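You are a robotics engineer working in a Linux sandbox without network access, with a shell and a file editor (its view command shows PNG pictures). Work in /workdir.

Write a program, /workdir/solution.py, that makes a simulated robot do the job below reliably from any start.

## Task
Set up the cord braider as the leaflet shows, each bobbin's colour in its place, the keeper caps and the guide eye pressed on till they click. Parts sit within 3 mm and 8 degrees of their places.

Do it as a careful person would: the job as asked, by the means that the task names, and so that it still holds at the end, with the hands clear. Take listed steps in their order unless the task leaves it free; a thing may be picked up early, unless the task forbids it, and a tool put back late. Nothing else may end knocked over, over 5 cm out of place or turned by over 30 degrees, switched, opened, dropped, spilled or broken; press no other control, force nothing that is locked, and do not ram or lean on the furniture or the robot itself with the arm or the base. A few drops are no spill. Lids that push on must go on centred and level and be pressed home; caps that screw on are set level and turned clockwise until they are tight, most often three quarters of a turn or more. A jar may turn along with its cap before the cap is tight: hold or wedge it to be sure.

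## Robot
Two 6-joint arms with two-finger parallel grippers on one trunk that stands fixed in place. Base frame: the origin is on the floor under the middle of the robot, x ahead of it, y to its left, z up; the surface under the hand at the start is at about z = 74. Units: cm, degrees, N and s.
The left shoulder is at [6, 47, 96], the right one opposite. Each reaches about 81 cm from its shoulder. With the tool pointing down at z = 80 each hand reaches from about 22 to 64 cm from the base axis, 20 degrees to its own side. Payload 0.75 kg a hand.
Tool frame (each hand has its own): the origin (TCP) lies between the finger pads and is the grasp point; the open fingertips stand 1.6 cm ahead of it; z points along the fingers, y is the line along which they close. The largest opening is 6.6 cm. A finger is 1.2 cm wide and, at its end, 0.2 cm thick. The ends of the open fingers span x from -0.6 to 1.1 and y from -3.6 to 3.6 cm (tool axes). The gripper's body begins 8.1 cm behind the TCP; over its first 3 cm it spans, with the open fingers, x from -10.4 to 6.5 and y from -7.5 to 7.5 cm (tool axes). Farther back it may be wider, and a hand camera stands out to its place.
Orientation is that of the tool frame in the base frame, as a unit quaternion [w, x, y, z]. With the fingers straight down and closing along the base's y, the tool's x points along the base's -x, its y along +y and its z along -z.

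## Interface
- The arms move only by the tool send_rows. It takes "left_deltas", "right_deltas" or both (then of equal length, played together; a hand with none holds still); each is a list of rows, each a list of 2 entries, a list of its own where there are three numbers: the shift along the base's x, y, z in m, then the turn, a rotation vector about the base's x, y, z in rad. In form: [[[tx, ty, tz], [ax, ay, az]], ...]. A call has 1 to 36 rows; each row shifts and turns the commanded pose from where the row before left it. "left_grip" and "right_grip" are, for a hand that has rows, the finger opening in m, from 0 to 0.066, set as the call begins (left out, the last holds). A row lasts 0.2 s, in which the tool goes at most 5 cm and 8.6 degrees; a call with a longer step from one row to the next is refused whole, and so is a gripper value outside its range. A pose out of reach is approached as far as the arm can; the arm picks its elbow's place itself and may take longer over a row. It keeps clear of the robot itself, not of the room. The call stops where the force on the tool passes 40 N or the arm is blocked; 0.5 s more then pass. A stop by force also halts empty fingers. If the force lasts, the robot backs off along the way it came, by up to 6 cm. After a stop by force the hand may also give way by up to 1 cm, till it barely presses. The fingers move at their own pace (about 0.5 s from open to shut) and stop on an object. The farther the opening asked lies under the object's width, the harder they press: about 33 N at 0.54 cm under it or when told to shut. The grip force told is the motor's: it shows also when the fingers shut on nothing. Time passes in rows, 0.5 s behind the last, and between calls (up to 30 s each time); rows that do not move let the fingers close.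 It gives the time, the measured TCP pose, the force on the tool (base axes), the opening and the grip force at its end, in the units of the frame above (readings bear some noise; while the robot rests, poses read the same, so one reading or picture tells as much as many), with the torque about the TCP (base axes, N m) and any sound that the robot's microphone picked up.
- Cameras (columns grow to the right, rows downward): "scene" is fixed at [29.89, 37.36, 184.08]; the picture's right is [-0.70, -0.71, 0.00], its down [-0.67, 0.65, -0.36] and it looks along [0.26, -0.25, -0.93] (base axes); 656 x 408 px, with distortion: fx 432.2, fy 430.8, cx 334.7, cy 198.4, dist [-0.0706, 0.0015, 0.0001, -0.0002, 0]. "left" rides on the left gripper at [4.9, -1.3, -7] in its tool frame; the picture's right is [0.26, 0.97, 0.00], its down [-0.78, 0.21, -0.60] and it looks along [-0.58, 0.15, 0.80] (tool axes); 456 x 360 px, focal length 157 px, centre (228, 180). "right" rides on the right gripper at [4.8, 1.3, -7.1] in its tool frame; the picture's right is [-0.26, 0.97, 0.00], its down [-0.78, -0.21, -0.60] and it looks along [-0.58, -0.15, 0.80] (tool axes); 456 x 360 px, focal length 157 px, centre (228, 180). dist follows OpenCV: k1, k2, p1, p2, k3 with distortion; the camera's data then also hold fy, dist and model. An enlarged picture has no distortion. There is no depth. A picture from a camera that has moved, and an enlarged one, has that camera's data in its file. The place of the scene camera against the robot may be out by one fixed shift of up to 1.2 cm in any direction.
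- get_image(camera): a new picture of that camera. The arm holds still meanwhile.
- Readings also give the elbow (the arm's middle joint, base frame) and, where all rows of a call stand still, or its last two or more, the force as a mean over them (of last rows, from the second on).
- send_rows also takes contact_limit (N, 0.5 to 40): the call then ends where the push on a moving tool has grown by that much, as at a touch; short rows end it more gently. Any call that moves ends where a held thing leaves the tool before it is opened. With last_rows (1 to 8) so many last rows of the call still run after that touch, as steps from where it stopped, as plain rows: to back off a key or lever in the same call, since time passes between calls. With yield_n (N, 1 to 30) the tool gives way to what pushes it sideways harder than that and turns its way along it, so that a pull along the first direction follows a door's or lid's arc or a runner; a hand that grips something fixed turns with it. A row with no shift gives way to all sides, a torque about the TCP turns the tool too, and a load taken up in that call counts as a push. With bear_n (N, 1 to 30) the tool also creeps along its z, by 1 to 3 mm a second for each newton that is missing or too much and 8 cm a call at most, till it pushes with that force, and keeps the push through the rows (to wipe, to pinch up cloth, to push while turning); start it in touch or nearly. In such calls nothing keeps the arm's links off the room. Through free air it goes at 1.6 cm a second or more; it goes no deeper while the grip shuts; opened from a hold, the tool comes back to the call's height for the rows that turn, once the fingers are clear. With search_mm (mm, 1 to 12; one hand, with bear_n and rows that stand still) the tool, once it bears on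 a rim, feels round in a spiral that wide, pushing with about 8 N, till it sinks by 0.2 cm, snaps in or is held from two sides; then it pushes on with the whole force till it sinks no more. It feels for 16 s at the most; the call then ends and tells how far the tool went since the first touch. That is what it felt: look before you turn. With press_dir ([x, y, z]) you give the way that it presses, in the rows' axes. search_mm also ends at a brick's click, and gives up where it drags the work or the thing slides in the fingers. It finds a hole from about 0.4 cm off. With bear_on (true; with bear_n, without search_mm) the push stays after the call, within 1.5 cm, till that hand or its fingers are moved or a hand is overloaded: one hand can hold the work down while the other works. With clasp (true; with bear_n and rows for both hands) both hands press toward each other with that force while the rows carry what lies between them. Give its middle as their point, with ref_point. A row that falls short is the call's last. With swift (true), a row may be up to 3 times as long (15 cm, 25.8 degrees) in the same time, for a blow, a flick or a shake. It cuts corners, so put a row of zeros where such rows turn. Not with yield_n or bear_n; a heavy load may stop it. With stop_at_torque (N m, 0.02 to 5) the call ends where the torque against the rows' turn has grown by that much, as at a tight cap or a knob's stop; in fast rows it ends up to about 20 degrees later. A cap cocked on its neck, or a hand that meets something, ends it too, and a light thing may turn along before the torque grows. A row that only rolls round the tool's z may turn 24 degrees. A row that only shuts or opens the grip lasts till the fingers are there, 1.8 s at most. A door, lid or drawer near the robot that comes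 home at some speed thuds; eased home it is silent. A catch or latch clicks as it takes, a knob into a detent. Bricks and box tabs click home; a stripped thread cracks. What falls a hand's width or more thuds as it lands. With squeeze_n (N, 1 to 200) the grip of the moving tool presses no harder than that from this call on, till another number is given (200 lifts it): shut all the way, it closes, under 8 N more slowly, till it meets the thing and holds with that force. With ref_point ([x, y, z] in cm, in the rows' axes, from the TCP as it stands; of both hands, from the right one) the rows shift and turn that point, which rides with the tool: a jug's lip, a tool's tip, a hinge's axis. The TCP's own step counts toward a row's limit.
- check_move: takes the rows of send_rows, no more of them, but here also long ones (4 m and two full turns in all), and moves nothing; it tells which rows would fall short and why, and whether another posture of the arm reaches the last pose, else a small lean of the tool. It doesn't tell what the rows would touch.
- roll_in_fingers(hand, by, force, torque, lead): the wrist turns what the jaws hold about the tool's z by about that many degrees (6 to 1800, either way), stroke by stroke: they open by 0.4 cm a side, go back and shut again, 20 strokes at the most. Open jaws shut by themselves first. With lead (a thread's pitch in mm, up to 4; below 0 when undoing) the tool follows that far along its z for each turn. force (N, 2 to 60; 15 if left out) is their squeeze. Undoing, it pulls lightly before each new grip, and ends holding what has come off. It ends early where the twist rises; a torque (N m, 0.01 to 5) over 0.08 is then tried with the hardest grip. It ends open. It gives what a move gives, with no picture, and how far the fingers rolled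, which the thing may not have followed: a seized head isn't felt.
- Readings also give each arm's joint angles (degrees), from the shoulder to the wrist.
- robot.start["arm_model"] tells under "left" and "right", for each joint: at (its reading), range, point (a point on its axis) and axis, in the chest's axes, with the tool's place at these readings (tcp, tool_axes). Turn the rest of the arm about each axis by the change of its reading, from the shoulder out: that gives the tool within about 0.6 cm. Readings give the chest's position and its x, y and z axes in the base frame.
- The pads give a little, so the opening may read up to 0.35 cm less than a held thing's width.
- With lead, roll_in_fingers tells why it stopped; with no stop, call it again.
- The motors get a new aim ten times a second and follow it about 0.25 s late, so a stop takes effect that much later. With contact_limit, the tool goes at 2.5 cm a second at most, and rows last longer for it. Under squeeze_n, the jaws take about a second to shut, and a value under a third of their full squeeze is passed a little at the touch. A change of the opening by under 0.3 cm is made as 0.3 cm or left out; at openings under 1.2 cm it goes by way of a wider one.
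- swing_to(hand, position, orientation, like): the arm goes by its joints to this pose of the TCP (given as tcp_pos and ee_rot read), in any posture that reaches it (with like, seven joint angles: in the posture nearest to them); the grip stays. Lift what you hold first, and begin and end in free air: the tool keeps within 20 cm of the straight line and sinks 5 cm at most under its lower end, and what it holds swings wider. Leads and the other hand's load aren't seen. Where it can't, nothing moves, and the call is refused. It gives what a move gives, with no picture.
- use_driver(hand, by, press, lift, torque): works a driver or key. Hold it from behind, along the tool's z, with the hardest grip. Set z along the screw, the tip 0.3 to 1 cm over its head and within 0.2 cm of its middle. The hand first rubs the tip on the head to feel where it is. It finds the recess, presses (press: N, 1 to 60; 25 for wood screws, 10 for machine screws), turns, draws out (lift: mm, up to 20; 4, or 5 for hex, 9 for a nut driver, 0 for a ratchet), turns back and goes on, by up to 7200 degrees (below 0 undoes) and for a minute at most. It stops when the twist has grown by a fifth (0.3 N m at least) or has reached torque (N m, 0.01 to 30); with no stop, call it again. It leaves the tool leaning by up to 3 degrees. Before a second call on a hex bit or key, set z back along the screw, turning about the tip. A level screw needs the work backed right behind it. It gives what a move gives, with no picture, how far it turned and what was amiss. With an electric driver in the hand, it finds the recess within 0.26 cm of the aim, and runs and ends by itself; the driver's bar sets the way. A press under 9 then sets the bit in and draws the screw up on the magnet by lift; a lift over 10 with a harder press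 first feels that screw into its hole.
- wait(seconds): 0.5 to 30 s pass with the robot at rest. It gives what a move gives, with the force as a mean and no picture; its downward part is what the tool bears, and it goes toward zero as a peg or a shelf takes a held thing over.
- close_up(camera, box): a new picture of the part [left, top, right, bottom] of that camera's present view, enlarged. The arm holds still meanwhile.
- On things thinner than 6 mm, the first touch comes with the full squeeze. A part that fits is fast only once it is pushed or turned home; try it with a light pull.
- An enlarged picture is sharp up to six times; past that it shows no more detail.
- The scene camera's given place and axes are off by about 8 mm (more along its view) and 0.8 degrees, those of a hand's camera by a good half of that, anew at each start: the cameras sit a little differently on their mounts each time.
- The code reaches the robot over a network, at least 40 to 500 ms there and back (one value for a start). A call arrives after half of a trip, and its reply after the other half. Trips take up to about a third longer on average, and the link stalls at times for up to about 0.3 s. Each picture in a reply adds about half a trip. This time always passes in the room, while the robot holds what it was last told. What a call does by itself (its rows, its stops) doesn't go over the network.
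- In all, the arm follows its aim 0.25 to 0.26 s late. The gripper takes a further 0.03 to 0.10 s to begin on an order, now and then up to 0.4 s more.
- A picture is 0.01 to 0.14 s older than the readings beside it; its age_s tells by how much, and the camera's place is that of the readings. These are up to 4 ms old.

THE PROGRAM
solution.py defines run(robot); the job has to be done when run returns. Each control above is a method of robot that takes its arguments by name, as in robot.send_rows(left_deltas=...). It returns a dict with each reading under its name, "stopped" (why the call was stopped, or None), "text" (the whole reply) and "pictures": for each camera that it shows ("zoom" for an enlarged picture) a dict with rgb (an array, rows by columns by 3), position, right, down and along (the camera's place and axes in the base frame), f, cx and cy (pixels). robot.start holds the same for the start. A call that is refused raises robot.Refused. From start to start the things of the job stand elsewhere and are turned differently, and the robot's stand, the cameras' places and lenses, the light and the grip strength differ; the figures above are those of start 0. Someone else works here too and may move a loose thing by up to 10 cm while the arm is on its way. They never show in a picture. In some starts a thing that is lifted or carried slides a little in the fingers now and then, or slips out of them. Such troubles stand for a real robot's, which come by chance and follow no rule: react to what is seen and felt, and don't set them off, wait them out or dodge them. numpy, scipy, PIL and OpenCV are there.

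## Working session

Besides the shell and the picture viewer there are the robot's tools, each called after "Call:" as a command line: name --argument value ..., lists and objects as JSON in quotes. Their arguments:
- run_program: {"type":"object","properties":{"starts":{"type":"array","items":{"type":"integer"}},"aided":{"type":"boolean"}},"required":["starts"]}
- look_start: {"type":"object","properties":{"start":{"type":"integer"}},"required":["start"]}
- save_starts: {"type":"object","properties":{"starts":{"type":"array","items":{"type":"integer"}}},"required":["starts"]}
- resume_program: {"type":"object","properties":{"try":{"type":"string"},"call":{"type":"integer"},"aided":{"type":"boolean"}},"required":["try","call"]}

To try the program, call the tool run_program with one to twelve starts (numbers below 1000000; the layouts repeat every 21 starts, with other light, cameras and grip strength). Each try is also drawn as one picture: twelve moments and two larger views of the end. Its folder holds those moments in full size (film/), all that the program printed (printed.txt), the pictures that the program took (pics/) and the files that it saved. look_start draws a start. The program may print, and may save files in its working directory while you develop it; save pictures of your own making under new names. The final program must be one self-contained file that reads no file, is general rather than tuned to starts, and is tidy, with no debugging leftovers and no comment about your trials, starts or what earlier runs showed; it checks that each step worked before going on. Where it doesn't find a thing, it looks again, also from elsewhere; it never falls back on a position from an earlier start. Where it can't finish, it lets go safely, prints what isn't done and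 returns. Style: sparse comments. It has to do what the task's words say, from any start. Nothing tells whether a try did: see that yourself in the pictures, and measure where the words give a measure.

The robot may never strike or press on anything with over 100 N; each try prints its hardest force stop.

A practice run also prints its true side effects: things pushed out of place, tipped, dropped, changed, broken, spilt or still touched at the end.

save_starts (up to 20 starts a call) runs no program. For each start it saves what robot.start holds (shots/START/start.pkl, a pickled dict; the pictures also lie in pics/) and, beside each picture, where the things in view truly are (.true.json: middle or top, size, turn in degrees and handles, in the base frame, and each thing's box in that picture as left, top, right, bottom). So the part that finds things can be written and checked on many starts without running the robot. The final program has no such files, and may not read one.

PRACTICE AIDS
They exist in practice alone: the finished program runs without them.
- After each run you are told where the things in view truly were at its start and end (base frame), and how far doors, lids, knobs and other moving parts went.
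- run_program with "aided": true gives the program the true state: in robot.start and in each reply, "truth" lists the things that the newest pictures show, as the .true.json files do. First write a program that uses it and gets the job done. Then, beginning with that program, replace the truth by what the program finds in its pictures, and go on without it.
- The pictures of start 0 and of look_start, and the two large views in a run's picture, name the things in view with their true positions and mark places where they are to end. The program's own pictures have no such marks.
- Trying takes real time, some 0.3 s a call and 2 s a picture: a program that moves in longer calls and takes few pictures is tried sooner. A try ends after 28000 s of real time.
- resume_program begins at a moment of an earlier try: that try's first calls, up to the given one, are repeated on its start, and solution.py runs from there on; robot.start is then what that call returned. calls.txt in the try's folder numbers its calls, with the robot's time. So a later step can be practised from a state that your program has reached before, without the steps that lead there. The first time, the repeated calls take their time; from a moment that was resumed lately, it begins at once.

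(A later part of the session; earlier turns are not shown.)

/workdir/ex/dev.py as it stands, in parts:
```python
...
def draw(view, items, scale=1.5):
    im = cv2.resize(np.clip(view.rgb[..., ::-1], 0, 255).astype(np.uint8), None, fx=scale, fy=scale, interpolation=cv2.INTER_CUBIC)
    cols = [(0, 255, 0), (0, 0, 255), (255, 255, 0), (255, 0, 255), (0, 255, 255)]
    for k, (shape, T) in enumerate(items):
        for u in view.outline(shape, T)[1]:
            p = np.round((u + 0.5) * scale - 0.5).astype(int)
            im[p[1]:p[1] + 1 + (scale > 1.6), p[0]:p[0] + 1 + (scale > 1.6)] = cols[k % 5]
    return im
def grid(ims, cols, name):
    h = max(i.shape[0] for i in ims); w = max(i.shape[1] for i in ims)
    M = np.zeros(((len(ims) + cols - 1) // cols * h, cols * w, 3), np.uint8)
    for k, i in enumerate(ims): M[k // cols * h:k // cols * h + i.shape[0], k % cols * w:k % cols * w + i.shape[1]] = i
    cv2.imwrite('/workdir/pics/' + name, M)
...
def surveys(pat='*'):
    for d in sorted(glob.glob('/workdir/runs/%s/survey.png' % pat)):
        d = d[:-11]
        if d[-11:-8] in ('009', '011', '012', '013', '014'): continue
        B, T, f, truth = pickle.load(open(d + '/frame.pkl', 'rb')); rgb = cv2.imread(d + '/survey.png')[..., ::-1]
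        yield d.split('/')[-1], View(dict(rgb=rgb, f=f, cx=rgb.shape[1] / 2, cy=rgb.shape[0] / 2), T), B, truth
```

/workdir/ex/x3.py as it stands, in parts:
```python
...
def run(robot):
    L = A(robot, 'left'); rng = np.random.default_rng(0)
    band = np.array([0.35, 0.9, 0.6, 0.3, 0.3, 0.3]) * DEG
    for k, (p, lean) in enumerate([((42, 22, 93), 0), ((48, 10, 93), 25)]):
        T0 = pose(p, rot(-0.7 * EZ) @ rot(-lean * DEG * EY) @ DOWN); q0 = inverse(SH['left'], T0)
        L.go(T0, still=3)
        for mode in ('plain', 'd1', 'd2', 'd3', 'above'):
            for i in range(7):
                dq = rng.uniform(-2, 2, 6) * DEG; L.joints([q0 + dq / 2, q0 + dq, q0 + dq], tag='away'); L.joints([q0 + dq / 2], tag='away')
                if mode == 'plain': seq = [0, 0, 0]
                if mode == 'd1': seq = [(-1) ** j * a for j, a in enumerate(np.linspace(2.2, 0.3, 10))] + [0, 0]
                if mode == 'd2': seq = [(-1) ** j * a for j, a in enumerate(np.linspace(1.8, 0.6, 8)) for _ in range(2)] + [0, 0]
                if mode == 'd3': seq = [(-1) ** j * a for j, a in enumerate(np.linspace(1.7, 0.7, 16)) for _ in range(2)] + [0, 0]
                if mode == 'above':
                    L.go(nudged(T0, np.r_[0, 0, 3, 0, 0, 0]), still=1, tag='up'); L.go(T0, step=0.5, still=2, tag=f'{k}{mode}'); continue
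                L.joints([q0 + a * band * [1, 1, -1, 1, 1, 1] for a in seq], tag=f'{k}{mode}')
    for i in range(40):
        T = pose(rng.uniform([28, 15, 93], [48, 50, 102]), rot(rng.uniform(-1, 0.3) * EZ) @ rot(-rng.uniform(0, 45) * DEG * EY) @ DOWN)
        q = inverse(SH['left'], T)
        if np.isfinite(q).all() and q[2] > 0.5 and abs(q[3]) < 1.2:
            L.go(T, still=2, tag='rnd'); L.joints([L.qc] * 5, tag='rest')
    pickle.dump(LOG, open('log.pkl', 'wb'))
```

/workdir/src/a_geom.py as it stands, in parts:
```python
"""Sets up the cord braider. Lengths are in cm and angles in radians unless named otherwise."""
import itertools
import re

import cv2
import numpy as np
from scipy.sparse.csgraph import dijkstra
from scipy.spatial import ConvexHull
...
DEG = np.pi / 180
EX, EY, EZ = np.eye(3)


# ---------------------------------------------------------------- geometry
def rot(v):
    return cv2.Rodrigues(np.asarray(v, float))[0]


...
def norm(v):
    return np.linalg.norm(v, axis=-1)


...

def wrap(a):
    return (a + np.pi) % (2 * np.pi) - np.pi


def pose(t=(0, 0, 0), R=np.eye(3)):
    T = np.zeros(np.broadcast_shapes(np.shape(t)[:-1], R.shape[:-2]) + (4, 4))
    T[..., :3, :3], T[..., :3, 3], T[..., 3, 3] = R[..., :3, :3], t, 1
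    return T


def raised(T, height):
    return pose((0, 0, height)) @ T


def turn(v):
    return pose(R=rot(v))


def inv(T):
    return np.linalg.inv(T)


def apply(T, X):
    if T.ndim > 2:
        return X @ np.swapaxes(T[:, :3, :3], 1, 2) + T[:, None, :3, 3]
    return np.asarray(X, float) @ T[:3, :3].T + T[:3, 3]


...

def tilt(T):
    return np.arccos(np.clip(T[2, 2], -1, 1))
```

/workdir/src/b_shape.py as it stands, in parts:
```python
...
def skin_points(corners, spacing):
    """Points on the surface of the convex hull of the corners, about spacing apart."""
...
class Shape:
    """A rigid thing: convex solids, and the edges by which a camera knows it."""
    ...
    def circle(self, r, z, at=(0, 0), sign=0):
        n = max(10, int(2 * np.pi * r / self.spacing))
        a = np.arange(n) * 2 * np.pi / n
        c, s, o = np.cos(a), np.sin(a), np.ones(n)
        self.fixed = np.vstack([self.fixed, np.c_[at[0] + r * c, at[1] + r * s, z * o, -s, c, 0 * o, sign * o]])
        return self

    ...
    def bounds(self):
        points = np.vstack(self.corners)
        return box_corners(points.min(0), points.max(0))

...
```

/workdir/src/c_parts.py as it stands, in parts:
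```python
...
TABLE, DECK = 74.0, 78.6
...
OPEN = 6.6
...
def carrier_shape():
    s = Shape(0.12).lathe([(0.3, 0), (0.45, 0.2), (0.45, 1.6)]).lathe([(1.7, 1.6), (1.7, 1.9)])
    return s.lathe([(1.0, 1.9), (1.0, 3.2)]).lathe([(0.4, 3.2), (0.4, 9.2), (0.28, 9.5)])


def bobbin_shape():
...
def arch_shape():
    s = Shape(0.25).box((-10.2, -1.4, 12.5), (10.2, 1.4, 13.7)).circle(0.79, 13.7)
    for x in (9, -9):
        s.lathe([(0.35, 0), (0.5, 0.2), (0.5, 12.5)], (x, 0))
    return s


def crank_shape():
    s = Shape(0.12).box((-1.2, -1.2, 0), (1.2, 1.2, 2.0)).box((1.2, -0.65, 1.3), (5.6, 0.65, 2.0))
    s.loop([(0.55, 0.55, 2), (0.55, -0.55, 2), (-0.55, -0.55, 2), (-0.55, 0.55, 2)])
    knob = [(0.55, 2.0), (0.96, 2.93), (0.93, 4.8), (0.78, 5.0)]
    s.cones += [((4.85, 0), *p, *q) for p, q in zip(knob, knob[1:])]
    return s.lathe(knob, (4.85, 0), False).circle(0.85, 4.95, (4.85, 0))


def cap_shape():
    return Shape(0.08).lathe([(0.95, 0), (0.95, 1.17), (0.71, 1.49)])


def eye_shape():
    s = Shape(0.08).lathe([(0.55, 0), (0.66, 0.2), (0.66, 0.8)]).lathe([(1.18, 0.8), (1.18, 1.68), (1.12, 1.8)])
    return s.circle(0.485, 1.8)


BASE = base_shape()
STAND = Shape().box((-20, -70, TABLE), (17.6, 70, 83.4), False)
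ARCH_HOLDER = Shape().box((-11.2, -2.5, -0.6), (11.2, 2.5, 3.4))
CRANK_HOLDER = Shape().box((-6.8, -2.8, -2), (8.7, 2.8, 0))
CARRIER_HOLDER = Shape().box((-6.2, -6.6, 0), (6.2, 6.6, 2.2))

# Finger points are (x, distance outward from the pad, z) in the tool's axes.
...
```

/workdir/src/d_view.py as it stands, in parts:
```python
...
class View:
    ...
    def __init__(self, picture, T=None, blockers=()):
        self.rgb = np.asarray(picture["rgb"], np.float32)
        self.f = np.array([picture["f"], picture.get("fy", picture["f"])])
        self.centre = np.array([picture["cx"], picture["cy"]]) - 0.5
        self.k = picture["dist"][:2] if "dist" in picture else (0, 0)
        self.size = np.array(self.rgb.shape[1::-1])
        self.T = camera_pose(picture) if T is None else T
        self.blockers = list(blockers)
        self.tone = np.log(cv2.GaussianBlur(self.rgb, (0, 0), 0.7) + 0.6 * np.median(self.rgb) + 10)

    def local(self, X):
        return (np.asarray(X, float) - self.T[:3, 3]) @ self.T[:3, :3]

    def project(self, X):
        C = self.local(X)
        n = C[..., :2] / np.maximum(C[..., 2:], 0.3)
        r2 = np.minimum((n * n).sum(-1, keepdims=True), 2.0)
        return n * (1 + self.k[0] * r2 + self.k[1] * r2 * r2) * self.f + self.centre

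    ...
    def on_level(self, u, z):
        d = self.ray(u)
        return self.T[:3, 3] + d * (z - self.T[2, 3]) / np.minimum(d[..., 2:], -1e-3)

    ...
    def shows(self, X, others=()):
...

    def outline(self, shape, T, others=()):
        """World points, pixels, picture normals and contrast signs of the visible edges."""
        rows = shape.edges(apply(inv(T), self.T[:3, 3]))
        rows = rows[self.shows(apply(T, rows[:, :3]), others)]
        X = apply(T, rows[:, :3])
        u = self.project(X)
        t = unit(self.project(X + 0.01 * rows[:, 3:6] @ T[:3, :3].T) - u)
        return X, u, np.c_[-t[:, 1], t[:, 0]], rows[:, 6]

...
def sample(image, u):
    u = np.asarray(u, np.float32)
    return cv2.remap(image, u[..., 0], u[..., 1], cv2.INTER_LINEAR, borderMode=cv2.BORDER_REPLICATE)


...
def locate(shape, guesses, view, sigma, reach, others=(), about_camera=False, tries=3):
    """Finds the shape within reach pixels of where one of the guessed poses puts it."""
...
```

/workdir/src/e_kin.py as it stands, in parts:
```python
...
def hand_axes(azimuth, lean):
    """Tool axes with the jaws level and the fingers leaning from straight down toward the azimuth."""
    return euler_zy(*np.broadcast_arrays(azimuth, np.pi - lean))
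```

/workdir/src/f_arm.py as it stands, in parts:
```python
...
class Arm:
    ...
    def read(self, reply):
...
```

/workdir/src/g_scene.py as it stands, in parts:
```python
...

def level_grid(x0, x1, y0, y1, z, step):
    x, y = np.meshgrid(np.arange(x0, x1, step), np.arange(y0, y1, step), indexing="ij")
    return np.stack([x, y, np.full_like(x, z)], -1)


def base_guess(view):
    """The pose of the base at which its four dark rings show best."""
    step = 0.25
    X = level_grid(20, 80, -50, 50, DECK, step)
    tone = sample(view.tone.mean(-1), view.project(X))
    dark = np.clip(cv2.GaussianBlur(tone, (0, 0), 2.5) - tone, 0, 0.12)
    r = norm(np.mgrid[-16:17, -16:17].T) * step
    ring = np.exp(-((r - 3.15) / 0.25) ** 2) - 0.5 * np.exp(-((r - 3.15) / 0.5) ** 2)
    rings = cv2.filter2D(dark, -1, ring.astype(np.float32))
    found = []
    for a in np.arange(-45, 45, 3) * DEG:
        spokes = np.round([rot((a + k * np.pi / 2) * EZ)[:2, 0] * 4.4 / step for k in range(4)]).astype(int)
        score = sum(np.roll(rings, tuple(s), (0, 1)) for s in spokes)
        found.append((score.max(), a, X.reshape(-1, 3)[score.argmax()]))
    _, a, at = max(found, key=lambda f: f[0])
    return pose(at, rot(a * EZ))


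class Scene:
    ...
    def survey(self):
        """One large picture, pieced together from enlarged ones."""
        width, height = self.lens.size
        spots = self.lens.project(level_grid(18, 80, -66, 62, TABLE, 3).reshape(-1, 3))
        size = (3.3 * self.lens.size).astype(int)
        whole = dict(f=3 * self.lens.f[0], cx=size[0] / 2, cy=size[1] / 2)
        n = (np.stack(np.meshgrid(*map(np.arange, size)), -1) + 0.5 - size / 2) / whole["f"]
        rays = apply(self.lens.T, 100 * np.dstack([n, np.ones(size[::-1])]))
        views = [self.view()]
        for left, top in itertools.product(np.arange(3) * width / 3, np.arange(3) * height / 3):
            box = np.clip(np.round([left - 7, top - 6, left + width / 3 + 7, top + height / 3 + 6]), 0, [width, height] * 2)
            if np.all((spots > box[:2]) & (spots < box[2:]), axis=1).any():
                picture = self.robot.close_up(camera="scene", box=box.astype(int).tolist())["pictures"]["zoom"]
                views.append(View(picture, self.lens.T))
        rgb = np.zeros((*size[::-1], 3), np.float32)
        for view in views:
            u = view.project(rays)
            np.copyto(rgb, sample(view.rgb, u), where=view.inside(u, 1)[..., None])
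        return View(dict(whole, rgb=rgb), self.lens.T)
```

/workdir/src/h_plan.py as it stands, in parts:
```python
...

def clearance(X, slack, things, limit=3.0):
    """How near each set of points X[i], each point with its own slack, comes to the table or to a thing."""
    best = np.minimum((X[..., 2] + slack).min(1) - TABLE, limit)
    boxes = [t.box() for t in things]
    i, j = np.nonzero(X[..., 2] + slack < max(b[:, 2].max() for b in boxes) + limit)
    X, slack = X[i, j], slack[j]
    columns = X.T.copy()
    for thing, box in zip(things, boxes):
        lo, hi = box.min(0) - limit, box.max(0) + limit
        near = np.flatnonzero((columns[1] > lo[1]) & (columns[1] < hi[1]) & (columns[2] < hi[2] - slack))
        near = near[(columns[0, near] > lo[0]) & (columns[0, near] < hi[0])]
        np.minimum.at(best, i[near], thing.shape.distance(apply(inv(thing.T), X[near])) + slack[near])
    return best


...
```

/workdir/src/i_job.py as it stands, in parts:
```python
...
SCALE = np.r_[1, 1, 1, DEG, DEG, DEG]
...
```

View /workdir/pics/m.png

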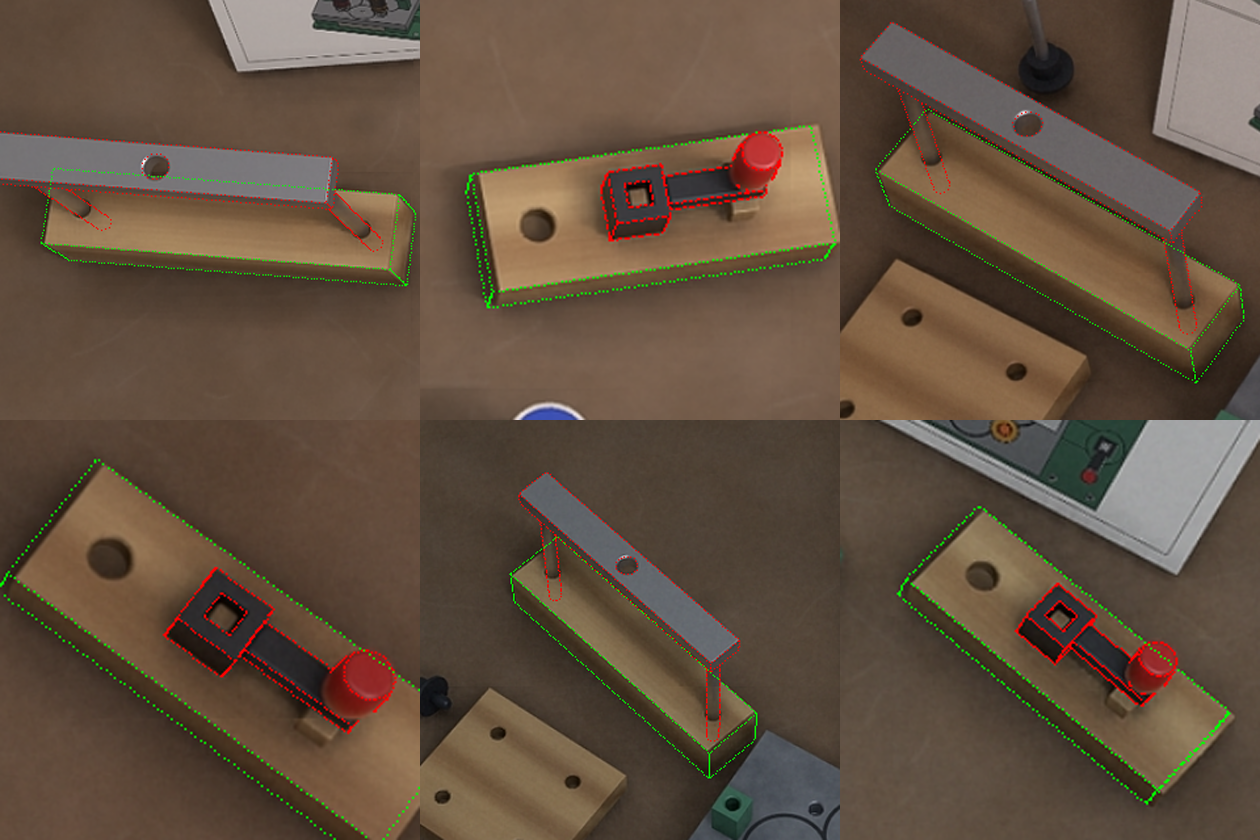

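```bash
cd /workdir; cp -r src src_old; python - <<'E'
s=open('src/a_geom.py').read()
s=s.replace("import itertools\nimport re\n","import copy\nimport itertools\nimport re\n")
s=s.replace("from scipy.sparse.csgraph","from scipy.optimize import linear_sum_assignment\nfrom scipy.sparse.csgraph")
s=s.replace("EX, EY, EZ = np.eye(3)\n","EX, EY, EZ = np.eye(3)\nSCALE = np.r_[1, 1, 1, DEG, DEG, DEG]\n")
s=s.replace('''def wrap(a):
    return (a + np.pi) % (2 * np.pi) - np.pi


''','')
s=s.replace('''def tilt(T):
    return np.arccos(np.clip(T[2, 2], -1, 1))
''','''def angle(a, b):
    return np.arccos(np.clip((a * b).sum(-1), -1, 1))


def spread(T, sigma):
    """The covariance, in world axes, of errors of these sizes (cm and degrees) along and about the axes of T."""
    A = np.kron(np.eye(2), T[:3, :3]) * (sigma * SCALE)
    return A @ A.T
''')
open('src/a_geom.py','w').write(s)

s=open('src/c_parts.py').read()
s=s.replace('''ARCH_HOLDER = Shape().box((-11.2, -2.5, -0.6), (11.2, 2.5, 3.4))
CRANK_HOLDER = Shape().box((-6.8, -2.8, -2), (8.7, 2.8, 0))
CARRIER_HOLDER = Shape().box((-6.2, -6.6, 0), (6.2, 6.6, 2.2))
''','''LEAFLET = Shape().box((-0.3, -21.5, 0), (0.5, 21.5, 30), False)
ARCH_BLOCK = (-11.2, -2.5, -0.6), (11.2, 2.5, 3.4)
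CRANK_BLOCK = (-6.45, -2.8, -2), (9.05, 2.8, 0)
''')
s+='''
# Tints: red over green, green over blue, and brightness, as logarithms relative to the table top.
BROWN, WOOD, RED, BLUE, GOLD, ORANGE, GREEN, WHITE, GREY, DARK = 1 << np.arange(10)
METAL = WHITE | GREY | DARK
TINTS = np.array([(BROWN, 0.02, 0, 0), (BROWN, 0.04, 0.02, -0.6), (WOOD, 0.04, 0.13, 0.25), (WOOD, 0.07, 0.17, -0.3),
                  (RED, 0.55, -0.16, 0), (RED, 1.3, -0.15, -0.3), (BLUE, -0.3, -0.75, 0.1), (BLUE, -0.5, -1, 0),
                  (GOLD, 0.07, 0.55, 0.4), (GOLD, 0.11, 1, -0.1), (ORANGE, 0.43, 0.5, 0.2), (ORANGE, 0.52, 0.9, -0.1),
                  (GREEN, -0.6, 0, -0.2), (WHITE, -0.17, -0.2, 0.8), (GREY, -0.17, -0.21, 0.2), (DARK, -0.18, -0.24, -0.65)])
PAD = np.array([0.3, 0, 1.0])
ALL_ROUND, ACROSS, LEVEL, CANTED = range(0, 360, 10), (0, 180), [0], range(-36, 37, 6)


class Kind:
    """A kind of thing: the tints of its solids, the turns at which it can lie, and the grips that it offers.

    A grip is (lowest point of the fingertips, width, azimuths, cants of the jaws, cost).
    """

    def __init__(self, name, shape, paints, rests=((0, 0, 0),), turned=False, opening=OPEN, grips=()):
        self.name, self.shape, self.turned, self.opening = name, shape, turned, opening
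        self.points = np.vstack([skin_points(c, 1.0) for c in shape.corners])
        self.rests = [turn(np.multiply(r, DEG)) for r in rests]
        self.rests = [raised(T, -apply(T, self.points)[:, 2].min()) for T in self.rests]
        spots = [0.15 * c.mean(0) + 0.85 * skin_points(c, np.cbrt(np.ptp(c, axis=0).prod()) / 2) for c in shape.corners]
        self.spots = np.vstack(spots)
        self.paints = np.repeat(paints, [len(s) for s in spots])
        self.weights = np.concatenate([[np.cbrt(np.ptp(s, axis=0).prod()) ** 2 / len(s)] * len(s) for s in spots])
        self.grasps = None
        if grips:
            self.list_grasps(grips)

    def list_grasps(self, grips):
        rows = [(*point, width, cost + (cant / 14) ** 2, a * DEG, lean * DEG, cant * DEG, 100 * i + j)
                for i, (point, width, azimuths, cants, cost) in enumerate(grips)
                for a in azimuths for j, lean in enumerate(range(-100, 101, 4)) for cant in cants]
        *point, self.width, self.cost, azimuth, lean, cant, family = np.array(rows).T
        axes = Rotation.from_rotvec(np.outer(cant, EX)).as_matrix() @ hand_axes(azimuth, lean)
        point[2] = point[2] + 0.6 * np.cos(lean) + 0.7 * np.abs(np.sin(lean))
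        self.grasps = pose(np.transpose(point), axes) @ pose(-PAD)
        # Grasps of one family differ only by a turn of the part that does not show.
        self.family = np.unique(family, return_inverse=True)[1] if self.turned else np.arange(len(rows))


def tipped(*angles):
    return [(0, a, 0) for a in angles]


CARRIER = Kind("carrier", carrier_shape(), [METAL, DARK, DARK, METAL], tipped(0, 49, 100), True, 5.4,
               [((0, 0, 3.7), 0.8, ALL_ROUND, LEVEL, 0), ((0, 0, 5.6), 0.8, ALL_ROUND, LEVEL, 3)])
BOBBINS = {name: Kind(name + " bobbin", bobbin_shape(), [tint | WHITE, tint, tint | WHITE], tipped(0, 90), True, OPEN,
                      [((0, 0, 2.4), 3.8, ALL_ROUND, LEVEL, 0)])
           for name, tint in (("blue", BLUE), ("red", RED), ("gold", GOLD))}
CAP = Kind("keeper cap", cap_shape(), [ORANGE], tipped(0, 90, 180), True, 4.6, [((0, 0, 0.36), 1.9, ALL_ROUND, LEVEL, 0)])
EYE = Kind("guide eye", eye_shape(), [WHITE | GREY] * 2, tipped(0, 90, 180), True, 5.0,
           [((0, 0, 1.0), 2.36, ALL_ROUND, LEVEL, 0)])
ARCH = Kind("guide arch", arch_shape(), [METAL] * 3, [(86, 0, 0), (180, 0, 0)], False, 6.0,
            [((x, 0, 12.2), 2.9, ACROSS, CANTED, 0.2 * x * x) for x in range(-6, 7, 2)])
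CRANK = Kind("crank", crank_shape(), [DARK | GREY, DARK | GREY, RED], [(0, 16, 0), (90, 0, 0), (-90, 0, 0)], False, 5.2,
             [((0, 0, 0.5), 2.5, ACROSS, CANTED[3:-3], 0), ((4.85, 0, 3.0), 1.9, ALL_ROUND, LEVEL, 3)])
ARCH_HOLDER = Kind("arch holder", Shape().box(*ARCH_BLOCK), [WOOD])
CRANK_HOLDER = Kind("crank holder", Shape().box(*CRANK_BLOCK), [WOOD])
CARRIER_HOLDER = Kind("carrier holder", Shape().box((-6.6, -6.2, 0), (6.6, 6.2, 2.2)), [WOOD])
# What to look for, in this order: the kind, the tint to start from, and what it consists of (kind, how deep it sits).
SOUGHT = [(Kind("arch in its holder", arch_shape().box(*ARCH_BLOCK), [METAL] * 3 + [WOOD]), WOOD, {ARCH: 3.4, ARCH_HOLDER: 0}),
          (Kind("crank on its holder", crank_shape().box(*CRANK_BLOCK), [DARK | GREY, DARK | GREY, RED, WOOD]), WOOD,
           {CRANK: 1.6, CRANK_HOLDER: 0})]
SOUGHT += [(kind, tint, {kind: 0}) for kind, tint in (
    (CARRIER_HOLDER, WOOD), (ARCH_HOLDER, WOOD), (CRANK_HOLDER, WOOD), (BOBBINS["blue"], BLUE), (BOBBINS["gold"], GOLD),
    (BOBBINS["red"], RED), (CAP, ORANGE), (CRANK, RED), (ARCH, GREY | WHITE), (CARRIER, DARK), (EYE, WHITE))]
COUNTS = {kind: 1 for kind, _, _ in SOUGHT[2:]} | {CARRIER: 4, CAP: 4, BOBBINS["red"]: 2}


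class Thing:
    """Something on the table. sunk is how far it has to rise to come free."""

    def __init__(self, shape, T, kind=None, sunk=0.0):
        self.shape, self.T, self.kind, self.sunk = shape, T, kind, sunk

    def box(self):
        return apply(self.T, self.shape.bounds())

    def distance(self, X):
        return self.shape.distance(apply(inv(self.T), X))


def part(kind, T, sunk=0.0):
    return Thing(kind.shape, T, kind, sunk)

'''
open('src/c_parts.py','w').write(s)
import os
os.rename('src/e_kin.py','src/b_kin.py')

s=open('src/d_view.py').read()
s=s.replace('''        self.blockers = list(blockers)
''','''        self.blockers, self.table = list(blockers), None
''')
s=s.replace('''    def outline(self, shape, T, others=()):''','''    def crop(self, X, margin):
        u, part_view = self.project(X), copy.copy(self)
        lo = np.clip(u.min(0) - margin, 0, self.size - 8).astype(int)
        hi = np.clip(u.max(0) + margin, lo + 8, self.size).astype(int)
        part_view.rgb, part_view.tone = (image[lo[1]:hi[1], lo[0]:hi[0]] for image in (self.rgb, self.tone))
        part_view.centre, part_view.size = self.centre - lo, hi - lo
        return part_view

    def cover(self, items, grow):
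        """A mask of what the blockers and the (shape, pose) items cover, widened by grow pixels."""
        mask = np.zeros(self.size[::-1], np.uint8)
        for shape, T in [(shape, self.T @ P) for shape, P in self.blockers] + items:
            for corners in shape.corners:
                if self.local(apply(T, corners))[:, 2].max() > 1:
                    cv2.fillConvexPoly(mask, cv2.convexHull(self.project(apply(T, corners)).astype(np.int32)), 1)
        return cv2.dilate(mask, np.ones((2 * grow + 1,) * 2, np.uint8))

    def tints(self, X):
        """The tint that shows toward each point of a two-dimensional array of points; none outside the picture."""
        if self.table is None:
            c = np.log(self.rgb[::4, ::4].reshape(-1, 3) + 3)
            brown = np.all((c[:, :2] - c[:, 1:] > 0.08) & (c[:, :2] - c[:, 1:] < 0.42), axis=1)
            self.table = np.median(c[brown] if brown.any() else c, axis=0)
        u = self.project(X)
        rgb, known = sample(self.rgb, u), TINTS[:, 1:] * [1, 1, 0.25]
        c = (np.log(rgb + 3) - self.table) @ [[1, 0, 1 / 12], [-1, 1, 1 / 12], [0, -1, 1 / 12]]
        nearest = (c @ known.T - 0.5 * norm(known) ** 2).argmax(-1)
        return TINTS[nearest, 0].astype(int) * (self.inside(u) & rgb.any(-1) & (self.local(X)[..., 2] > 1))

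    def outline(self, shape, T, others=()):''')
open('src/d_view.py','w').write(s)
E
cat > src/g_find.py <<'E'
# ---------------------------------------------------------------- finding things

CELL = 0.2


def level_grid(x0, x1, y0, y1, z, step):
    x, y = np.meshgrid(np.arange(x0, x1, step), np.arange(y0, y1, step), indexing="ij")
    return np.stack([x, y, np.full_like(x, z)], -1)


def occluders(view, thing, things):
    line = np.linspace(view.T[:3, 3], thing.T[:3, 3], 60)
    size = norm(thing.box() - thing.T[:3, 3]).max()
    return [(t.shape, t.T) for t in things if t is not thing and t.distance(line).min() < size + 1]


def likeness(view, thing, things):
    """The shares of the thing's visible spots that have its own tints and the table's, and the share that is visible."""
    kind, X = thing.kind, apply(thing.T, thing.kind.spots)
    seen = view.tints(X[None])[0]
    weights = kind.weights * view.shows(X, occluders(view, thing, things)) * (seen > 0)
    total = max(weights.sum(), 1e-6)
    return weights @ (seen & kind.paints > 0) / total, weights @ (seen == BROWN) / total, total / kind.weights.sum()


def seeds(view, tint, things):
    """Yields the pixels at the hearts of patches of the tint that none of the things explains, the widest first."""
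    cells = level_grid(19, 84, -70, 70, TABLE, CELL)
    seen, u = view.tints(cells), view.project(cells)
    mask = (seen & tint > 0).astype(np.uint8)
    if tint & GREY:
        mask[sample(view.cover([(things[0].shape, things[0].T)], 4), u) > 0] = 0
    mask = cv2.morphologyEx(mask, cv2.MORPH_CLOSE, cv2.getStructuringElement(cv2.MORPH_ELLIPSE, (5, 5)))
    tried, counted = np.zeros_like(mask), None
    for _ in range(14):
        if counted != len(things):
            counted = len(things)
            mask[sample(view.cover([(t.shape, t.T) for t in things[1:]], 3), u) > 0] = 0
            width = cv2.distanceTransform(np.pad(mask, 1), cv2.DIST_L2, 5)[1:-1, 1:-1] * CELL
        heart = np.unravel_index(np.argmax(width * (tried == 0)), mask.shape)
        if width[heart] < 0.55 or tried[heart]:
            return
        cv2.circle(tried, (int(heart[1]), int(heart[0])), int((1.5 * width[heart] + 1) / CELL), 1, -1)
        if width[heart] < (8 if tint == WOOD else 3.6):
            yield u[heart]


def supports(view, u, things):
    """The heights of the table and of the flat tops on which something that shows at pixel u may lie."""
    levels = {TABLE}
    for thing in things:
        for centre, half, _ in thing.shape.bodies if thing.kind is None or thing.kind.grasps is None else []:
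            top = apply(thing.T, centre + half[2] * EZ)[2]
            at = apply(inv(thing.T), view.on_level(u, top + 0.9))
            if half[:2].min() > 2 and np.all(np.abs(at - centre)[:2] < half[:2] + 0.5):
                levels.add(top)
    return levels


def identify(view, kind, tint, u, things):
    """The pose in which a thing of the kind best explains what shows round pixel u, if any does."""
    guesses = []
    for rest, level in itertools.product(kind.rests, supports(view, u, things) if kind.grasps is not None else [TABLE]):
        yaws = [0] if kind.turned and abs(rest[2, 2]) > 0.99 else np.arange(0, 360, 8) * DEG
        found = []
        for T in [raised(turn(yaw * EZ) @ rest, level) for yaw in yaws]:
            spots = apply(T, kind.spots)
            anchors = spots[kind.paints & tint > 0]
            shifts = view.on_level(u, anchors[:, 2:]) - anchors
            seen = view.tints(spots + shifts[:, None])
            score = np.where(seen & kind.paints, 1, 0.35 * (seen != BROWN)) @ kind.weights / kind.weights.sum()
            found.append((score.max(), pose(shifts[score.argmax()]) @ T))
        guesses += sorted(found, key=lambda g: -g[0])[:3]
    best, best_value, top = None, 0.42, max(score for score, _ in guesses)
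    for T in [T for score, T in guesses if score > max(top - 0.2, 0.5)]:
        thing, scale = part(kind, T), view.f[0] / norm(view.local(T[:3, 3]))
        reach = int((1.2 + 0.04 * norm(np.ptp(thing.box(), axis=0))) * scale)
        near = view.crop(thing.box(), 2 * reach + 12)
        sigma = spread(np.eye(4), [1, 1, 0.1, 1, 1, 8])
        fit = locate(kind.shape, T, near, sigma, reach, occluders(view, thing, things), tries=2)
        thing.T = fit.T
        own, _, visible = likeness(view, thing, things)
        apart = min(t.distance(apply(fit.T, kind.spots)).min() for t in things) > -0.35
        LOGS.append((kind.name, fit.T[:3, 3], fit.T[2, 2], fit.share, fit.count, own, visible, apart))
        if apart and visible > 0.35 and fit.count > 30 and fit.share > 0.62 and fit.share * own > best_value:
            best, best_value = fit.T, fit.share * own
    return best


def missing(things):
    return [kind for kind, count in COUNTS.items() if sum(t.kind is kind for t in things) < count]


def find_missing(view, things):
    """Adds what the view shows of the missing things. The base is the first of the things."""
    for kind, tint, pieces in SOUGHT:
        hearts = seeds(view, tint, things)
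        while set(pieces) <= set(missing(things)) and (u := next(hearts, None)) is not None:
            T = identify(view, kind, tint, u, things)
            if T is not None:
                things += [part(piece, T, sunk) for piece, sunk in pieces.items()]


def find_leaflet(view, base):
    """The leaflet's pose, by the line on which the large white sheet behind the base meets the table."""
    cells = level_grid(base[0, 3] + 11, 92, -60, 70, TABLE, 0.4)
    white = cv2.morphologyEx((view.tints(cells) & (WHITE | GREY) > 0).astype(np.uint8), cv2.MORPH_OPEN, np.ones((3, 3)))
    count, labels, stats, _ = cv2.connectedComponentsWithStats(white)
    if count < 2:
        return None
    sheet = labels == 1 + stats[1:, cv2.CC_STAT_AREA].argmax()
    front = cells[sheet.argmax(0), np.arange(sheet.shape[1])][sheet.any(0)]
    lines = [(turn(a * DEG * EZ), front @ rot(a * DEG * EZ)) for a in np.arange(-20, 21, 0.5)]
    T, edge = max(((T, X[np.abs(X[:, 0] - x) < 0.5]) for T, X in lines for x in X[::8, 0]), key=lambda line: len(line[1]))
    return T @ pose((edge.min(0) + edge.max(0)) / 2, rot(25 * DEG * EY)) if len(edge) > 50 else None

LOGS = []
E
python - <<'E'
s=open('/workdir/src/g_scene.py').read()
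a=s.index('def level_grid'); b=s.index('def base_guess')
s=s[:a]+s[b:]
s=s.replace('''        rgb = np.zeros((*size[::-1], 3), np.float32)
        for view in views:
            u = view.project(rays)
            np.copyto(rgb, sample(view.rgb, u), where=view.inside(u, 1)[..., None])
''','''        rgb = None
        for view in views:
            u = view.project(rays)
            piece, inside = sample(view.rgb, u), view.inside(u, 1)
            if rgb is None:
                rgb = piece * inside[..., None]
            else:
                inside &= rgb.any(-1)
                rgb[inside] = piece[inside] * np.median((rgb[inside][::16] + 1) / (piece[inside][::16] + 1), axis=0)
''')
open('/workdir/src/g_scene.py','w').write(s)
s=open('/workdir/src/h_plan.py').read()
s=s[:s.index('PAD = ')]+s[s.index('def clearance'):]
open('/workdir/src/h_plan.py','w').write(s)
E
mv src/i_job.py ex/i_job_old.py
cat > ex/d1.py <<'E'
exec(open('/workdir/ex/dev.py').read())
import sys,time
ims=[]
for name,v,B,truth in surveys(sys.argv[1]):
    t0=time.time(); things=[Thing(BASE,B)]; L=find_leaflet(v,B); LOGS.clear()
    if L is not None: things.append(Thing(LEAFLET,L))
    find_missing(v,things)
    P=np.array([t['centre'] for t in truth]); mid=np.array([t.box().mean(0) for t in things[2:] if t.kind.grasps is not None]); d=mid[:,None]-P; j=norm(d).argmin(1); e=d[np.arange(len(j)),j]; e-=np.median(e,0)
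    print(name,'%.0fs'%(time.time()-t0),'fits',len(LOGS),'missing',[k.name for k in missing(things)],'maxerr %.2f'%norm(e).max(),[(t.kind.name,round(np.degrees(np.arccos(t.T[2,2])))) for t in things[2:] if t.T[2,2]<.98],flush=True)
    if len(sys.argv)>2:
        for l in LOGS: print('  ',l[0],l[1].round(1),np.round(l[2:],2))
    v.rgb=draw(v,[(t.shape if t.shape is not LEAFLET else Shape().box((0,-21,0),(.1,21,29.7)),t.T) for t in things[1:]],1)[...,::-1].astype(np.float32)
    X=level_grid(18,85,-68,66,TABLE,0.1)[::-1,::-1]; ims.append(cv2.resize(sample(v.rgb,v.project(X))[...,::-1].astype(np.uint8),None,fx=.5,fy=.5,interpolation=cv2.INTER_AREA))
grid(ims[:8],2,'m.png')
E
python ex/d1.py '*'
```

```text
015_start15 6s fits 114 missing ['carrier holder', 'keeper cap'] maxerr 4.42 [('keeper cap', 179), ('keeper cap', 91), ('carrier', 100)]
016_start21 5s fits 89 missing ['carrier holder', 'keeper cap'] maxerr 0.82 [('carrier', 99)]
016_start25 4s fits 67 missing ['carrier holder', 'keeper cap'] maxerr 0.81 []
016_start30 6s fits 128 missing ['carrier holder', 'keeper cap'] maxerr 1.14 [('keeper cap', 90), ('keeper cap', 179), ('carrier', 100)]
016_start31 6s fits 188 missing ['carrier holder'] maxerr 0.48 [('keeper cap', 90), ('keeper cap', 91), ('carrier', 100), ('guide eye', 91)]
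016_start33 13s fits 231 missing ['carrier holder', 'keeper cap', 'carrier'] maxerr 0.73 [('keeper cap', 179)]
016_start35 5s fits 90 missing ['carrier holder', 'keeper cap'] maxerr 1.14 [('keeper cap', 91)]
016_start39 5s fits 81 missing ['carrier holder', 'keeper cap'] maxerr 0.27 [('keeper cap', 90)]
016_start49 5s fits 86 missing ['carrier holder', 'keeper cap'] maxerr 0.50 []
016_start53 6s fits 175 missing ['carrier holder', 'keeper cap'] maxerr 0.71 [('keeper cap', 179)]
016_start69 4s fits 73 missing ['carrier holder', 'keeper cap'] maxerr 0.67 [('keeper cap', 179)]SRC:882: RuntimeWarning: invalid value encountered in divide
```

```bash
cd /workdir; python ex/d1.py '016_start49' v 2>&1 | awk '{k=$1 $2 substr($3,1,3) substr($4,1,2); if (c[k]++<2) print}' | head -50; python - <<'E'
exec(open('/workdir/ex/dev.py').read())
for k,_,_ in SOUGHT: print(k.name,len(k.spots),k.weights.sum().round(2),end='; ')
E
```

```text
SRC:882: RuntimeWarning: invalid value encountered in divide
016_start49 5s fits 86 missing ['carrier holder', 'keeper cap'] maxerr 0.50 []
   arch in its holder [49.8 34.9 74.7] [  1.     0.19 737.     0.66   1.     1.  ]
   arch in its holder [48.6 35.7 73.9] [  1.     0.15 737.     0.72   1.     1.  ]
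   crank on its holder [46.5 38.  75.7] [  1.     0.18 976.     0.68   1.     1.  ]
   crank on its holder [44.2 39.1 75.8] [  1.     0.21 969.     0.67   1.     1.  ]
   blue bobbin [ 47.9 -36.4  74.1] [  1.     0.95 361.     0.98   1.     1.  ]
   blue bobbin [ 46.6 -35.5  75.9] [ -0.02   0.35 379.     0.75   1.     1.  ]
   blue bobbin [ 48.7 -34.6  76. ] [ -0.     0.32 383.     0.36   1.     1.  ]
   blue bobbin [ 48.5 -34.6  75.9] [ -0.01   0.34 381.     0.37   1.     1.  ]
   gold bobbin [ 80.9 -38.   74.2] [  1.     0.43 373.     0.98   1.     1.  ]
   gold bobbin [ 80.4 -35.9  75.7] [ -0.     0.54 379.     1.     1.     1.  ]
   gold bobbin [ 79.9 -35.9  75.4] [ -0.02   0.52 377.     1.     1.     1.  ]
   gold bobbin [31.9  4.4 74.1] [  1.     0.98 352.     0.98   1.     1.  ]
   red bobbin [ 65.7 -32.7  73.9] [  1.     0.93 366.     0.71   1.     1.  ]
   red bobbin [ 63.9 -32.6  75.9] [ -0.05   0.34 379.     0.68   1.     1.  ]
   red bobbin [ 64.  -32.2  75.9] [ -0.05   0.38 376.     0.76   1.     1.  ]
   red bobbin [ 64.1 -31.8  75.8] [ -0.05   0.37 377.     0.76   1.     1.  ]
   red bobbin [65.2  1.6 74.2] [  1.     0.95 369.     0.77   1.     1.  ]
   red bobbin [62.9  0.4 75.4] [ -0.     0.37 379.     0.51   1.     1.  ]
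   red bobbin [63.3 -0.2 75.4] [ -0.01   0.31 381.     0.51   1.     1.  ]
   red bobbin [64.1 -1.  75.5] [  0.01   0.31 378.     0.42   1.     1.  ]
   keeper cap [33.1 -5.5 75. ] [  0.01   0.41 179.     1.     1.     1.  ]
   keeper cap [32.1 -6.6 75. ] [ -0.02   0.42 184.     0.87   1.     1.  ]
   keeper cap [32.1 -6.6 75. ] [ -0.02   0.42 184.     0.87   1.     1.  ]
   keeper cap [ 35.8 -21.4  75. ] [  0.01   0.3  186.     1.     1.     1.  ]
   keeper cap [ 37. -21.  75.] [  0.01   0.41 179.     1.     1.     1.  ]
   keeper cap [ 36.8 -20.8  75. ] [ -0.01   0.32 180.     1.     1.     1.  ]
   keeper cap [ 44.6 -23.2  74.9] [ -0.     0.47 184.     0.92   1.     1.  ]
   keeper cap [ 45.9 -24.   74.9] [  0.01   0.48 181.     0.96   1.     1.  ]
   keeper cap [ 45.9 -24.   74.9] [  0.01   0.48 181.     1.     1.     1.  ]
   keeper cap [ 61.6 -10.3  75. ] [  0.01   0.45 183.     1.     1.     1.  ]
   keeper cap [ 60.2 -10.4  75. ] [ -0.01   0.48 182.     1.     1.     1.  ]
   keeper cap [ 61.4 -11.   75. ] [  0.02   0.46 181.     0.92   1.     1.  ]
   carrier [ 78.3 -65.1  74.1] [  1.     0.32 369.     1.     0.98   1.  ]
   carrier [ 78.3 -64.7  74.1] [  0.66   0.26 399.     0.85   1.     1.  ]
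   carrier [ 79.1 -65.6  74.1] [  0.67   0.21 394.     1.     1.     1.  ]
   carrier [ 79.5 -66.2  73.8] [  0.65   0.2  393.     0.88   1.     1.  ]
   carrier [ 77.3 -65.5  75.6] [ -0.17   0.23 354.     1.     1.     1.  ]
   carrier [ 80.2 -67.   76.2] [ -0.18   0.22 359.     1.     0.96   1.  ]
   carrier [ 67.6 -65.4  73.5] [  1.     0.22 352.     1.     1.     1.  ]
   carrier [ 68.  -65.6  73.9] [  0.67   0.24 393.     0.95   1.     1.  ]
   carrier [ 66.9 -66.4  74.1] [  0.67   0.22 389.     0.98   1.     1.  ]
   carrier [ 70.2 -68.2  74.6] [  0.66   0.31 331.     1.     1.     1.  ]
   carrier [ 68.4 -64.9  76.1] [ -0.22   0.29 341.     0.96   1.     1.  ]
   carrier [ 67.1 -65.8  76.3] [ -0.18   0.35 287.     1.     0.85   1.  ]
   carrier [49.9 26.  74.1] [  1.     0.9  383.     0.96   1.     1.  ]
   carrier [50.8 27.5 73.8] [  0.64   0.47 342.     0.85   0.88   1.  ]
   carrier [50.9 27.5 73.8] [  0.64   0.49 360.     0.77   0.96   1.  ]
   carrier [50.9 27.4 73.8] [  0.68   0.46 383.     0.77   1.     1.  ]
arch in its holder 132 49.47; crank on its holder 138 31.13; carrier holder 16 0.0; arch holder 24 42.3; crank holder 56 22.48; blue bobbin 76 12.01; gold bobbin 76 12.01; red bobbin 76 12.01; keeper cap 24 1.8; crank 82 8.64; guide arch 108 7.16; carrier 92 4.63; guide eye 60 3.02; 
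```

```bash
cd /workdir; python - <<'E'
s=open('src/c_parts.py').read()
old=s[s.index("        spots = [0.15"):s.index("        self.grasps = None")]
s=s.replace(old,'''        rng = np.random.default_rng(0)
        self.spots = np.vstack([0.15 * c.mean(0) + 0.85 * rng.choice(skin_points(c, 0.3), 30) for c in shape.corners])
        self.paints = np.repeat(paints, 30)
        self.weights = np.repeat([ConvexHull(c).area for c in shape.corners], 30)
''')
open('src/c_parts.py','w').write(s)
E
python ex/d1.py '016_start[34][90]' v 2>&1 | grep -E "cap|start" | head -60 | cut -c1-150
```

```text
016_start30 8s fits 148 missing ['carrier holder'] maxerr 0.75 [('keeper cap', 179), ('keeper cap', 179), ('keeper cap', 179), ('keeper cap', 179), ('
   keeper cap [ 61.  -33.7  73.9] [  1.     0.92 198.     1.     1.     1.  ]
   keeper cap [ 60.7 -34.3  75. ] [  0.     0.37 180.     1.     1.     1.  ]
   keeper cap [ 60.7 -34.3  75. ] [  0.     0.44 180.     1.     1.     1.  ]
   keeper cap [ 60.8 -34.4  75. ] [  0.02   0.45 181.     1.     1.     1.  ]
   keeper cap [ 61.  -33.7  75.2] [ -1.     0.94 143.     1.     1.     1.  ]
   keeper cap [ 30.9 -17.8  73.9] [  1.     0.91 199.     1.     1.     1.  ]
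   keeper cap [ 31.4 -17.7  74.9] [  0.01   0.46 183.     1.     1.     1.  ]
   keeper cap [ 31.4 -17.6  74.8] [  0.     0.43 183.     1.     1.     1.  ]
   keeper cap [ 31.4 -17.5  74.9] [  0.     0.38 183.     1.     1.     1.  ]
   keeper cap [ 30.8 -17.8  75.2] [ -1.     0.92 144.     1.     1.     1.  ]
   keeper cap [ 38.5 -34.8  74. ] [  1.     0.92 199.     1.     1.     1.  ]
   keeper cap [ 37.9 -35.2  74.9] [ -0.01   0.45 184.     1.     1.     1.  ]
   keeper cap [ 37.9 -35.2  74.9] [ -0.02   0.48 183.     1.     1.     1.  ]
   keeper cap [ 37.9 -35.2  74.9] [ -0.02   0.48 183.     1.     1.     1.  ]
   keeper cap [ 38.5 -34.8  75.1] [ -1.     0.94 144.     1.     1.     1.  ]
   keeper cap [ 47.7 -36.9  74. ] [  1.     0.93 198.     1.     1.     1.  ]
   keeper cap [ 47.1 -37.4  74.9] [ -0.02   0.49 184.     1.     1.     1.  ]
   keeper cap [ 47.1 -37.4  74.9] [ -0.02   0.5  185.     1.     1.     1.  ]
   keeper cap [ 47.1 -37.5  74.8] [ -0.02   0.45 186.     1.     1.     1.  ]
   keeper cap [ 47.7 -36.9  75.1] [ -1.     0.95 143.     1.     1.     1.  ]
016_start39 5s fits 86 missing [] maxerr 0.35 [('keeper cap', 179), ('keeper cap', 179), ('keeper cap', 179), ('keeper cap', 179)]
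   keeper cap [ 61.2 -31.8  73.9] [  1.     0.94 199.     1.     1.     1.  ]
   keeper cap [ 61.6 -31.8  75. ] [ -0.     0.46 184.     1.     1.     1.  ]
   keeper cap [ 61.6 -31.7  75. ] [ -0.01   0.49 184.     1.     1.     1.  ]
   keeper cap [ 61.6 -31.9  75. ] [ -0.     0.47 184.     1.     1.     1.  ]
   keeper cap [ 61.1 -31.8  75.2] [ -1.     0.97 144.     1.     1.     1.  ]
   keeper cap [ 72.  -35.8  73.9] [  1.     0.88 199.     1.     1.     1.  ]
   keeper cap [ 71.6 -36.6  75. ] [  0.     0.4  186.     0.97   1.     1.  ]
   keeper cap [ 71.7 -36.6  75. ] [  0.01   0.41 180.     0.97   1.     1.  ]
   keeper cap [ 71.9 -36.5  75. ] [  0.02   0.45 181.     1.     1.     1.  ]
   keeper cap [ 71.9 -35.8  75.1] [ -1.     0.96 144.     1.     1.     1.  ]
   keeper cap [ 59.5 -22.7  73.9] [  1.     0.91 199.     1.     1.     1.  ]
   keeper cap [ 58.4 -22.5  74.5] [-0.    0.51 65.    0.07  0.47  0.  ]
   keeper cap [ 60.  -22.6  74.9] [ -0.01   0.49 184.     1.     1.     1.  ]
   keeper cap [ 60.  -22.5  74.9] [ -0.01   0.52 183.     1.     1.     1.  ]
   keeper cap [ 59.4 -22.7  75.2] [ -1.     0.94 144.     1.     1.     1.  ]
   keeper cap [ 44.  -39.5  74. ] [  1.     0.87 199.     1.     1.     1.  ]
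   keeper cap [ 44.5 -40.   75. ] [ -0.01   0.42 182.     0.97   1.     1.  ]
   keeper cap [ 44.6 -39.9  75. ] [ -0.01   0.42 182.     0.97   1.     1.  ]
   keeper cap [ 43.8 -40.3  75. ] [  0.     0.42 179.     0.93   1.     1.  ]
   keeper cap [ 44.  -39.5  75.1] [ -1.     0.92 143.     1.     1.     1.  ]
016_start49 6s fits 89 missing [] maxerr 0.35 [('keeper cap', 179)]
   keeper cap [32.5 -5.9 74. ] [  1.   1. 200.   1.   1.   1.]
   keeper cap [34.5 -6.6 75.1] [ -0.01   0.37 185.     0.27   1.     1.  ]
   keeper cap [33.  -6.1 75. ] [ -0.01   0.34 181.     1.     1.     1.  ]
   keeper cap [33.1 -6.  75. ] [ -0.     0.32 180.     1.     1.     1.  ]
   keeper cap [32.5 -5.9 75.2] [ -1.     0.94 146.     1.     1.     1.  ]
   keeper cap [ 36.3 -21.1  74. ] [  1.   1. 200.   1.   1.   1.]
   keeper cap [ 36.3 -21.   75.2] [ -1.   1. 144.   1.   1.   1.]
   keeper cap [ 45.4 -23.6  73.9] [  1.     0.96 198.     1.     1.     1.  ]
   keeper cap [ 46.  -23.3  74.9] [  0.01   0.4  181.     0.97   1.     1.  ]
   keeper cap [ 46.  -23.2  74.9] [  0.01   0.41 180.     0.97   1.     1.  ]
   keeper cap [ 46.  -23.2  74.9] [  0.01   0.4  180.     1.     1.     1.  ]
   keeper cap [ 45.3 -23.5  75.2] [ -1.     0.95 143.     1.     1.     1.  ]
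   keeper cap [ 61.1 -10.3  74. ] [  1.    0.9 199.    1.    1.    1. ]
   keeper cap [ 61.6 -10.4  75. ] [  0.     0.47 185.     1.     1.     1.  ]
   keeper cap [ 61.6 -10.3  75. ] [  0.01   0.45 183.     1.     1.     1.  ]
   keeper cap [ 61.6 -10.3  75. ] [  0.01   0.44 183.     1.     1.     1.  ]
   keeper cap [ 61.1 -10.3  75.2] [ -1.     0.91 144.     1.     1.     1.  ]
```

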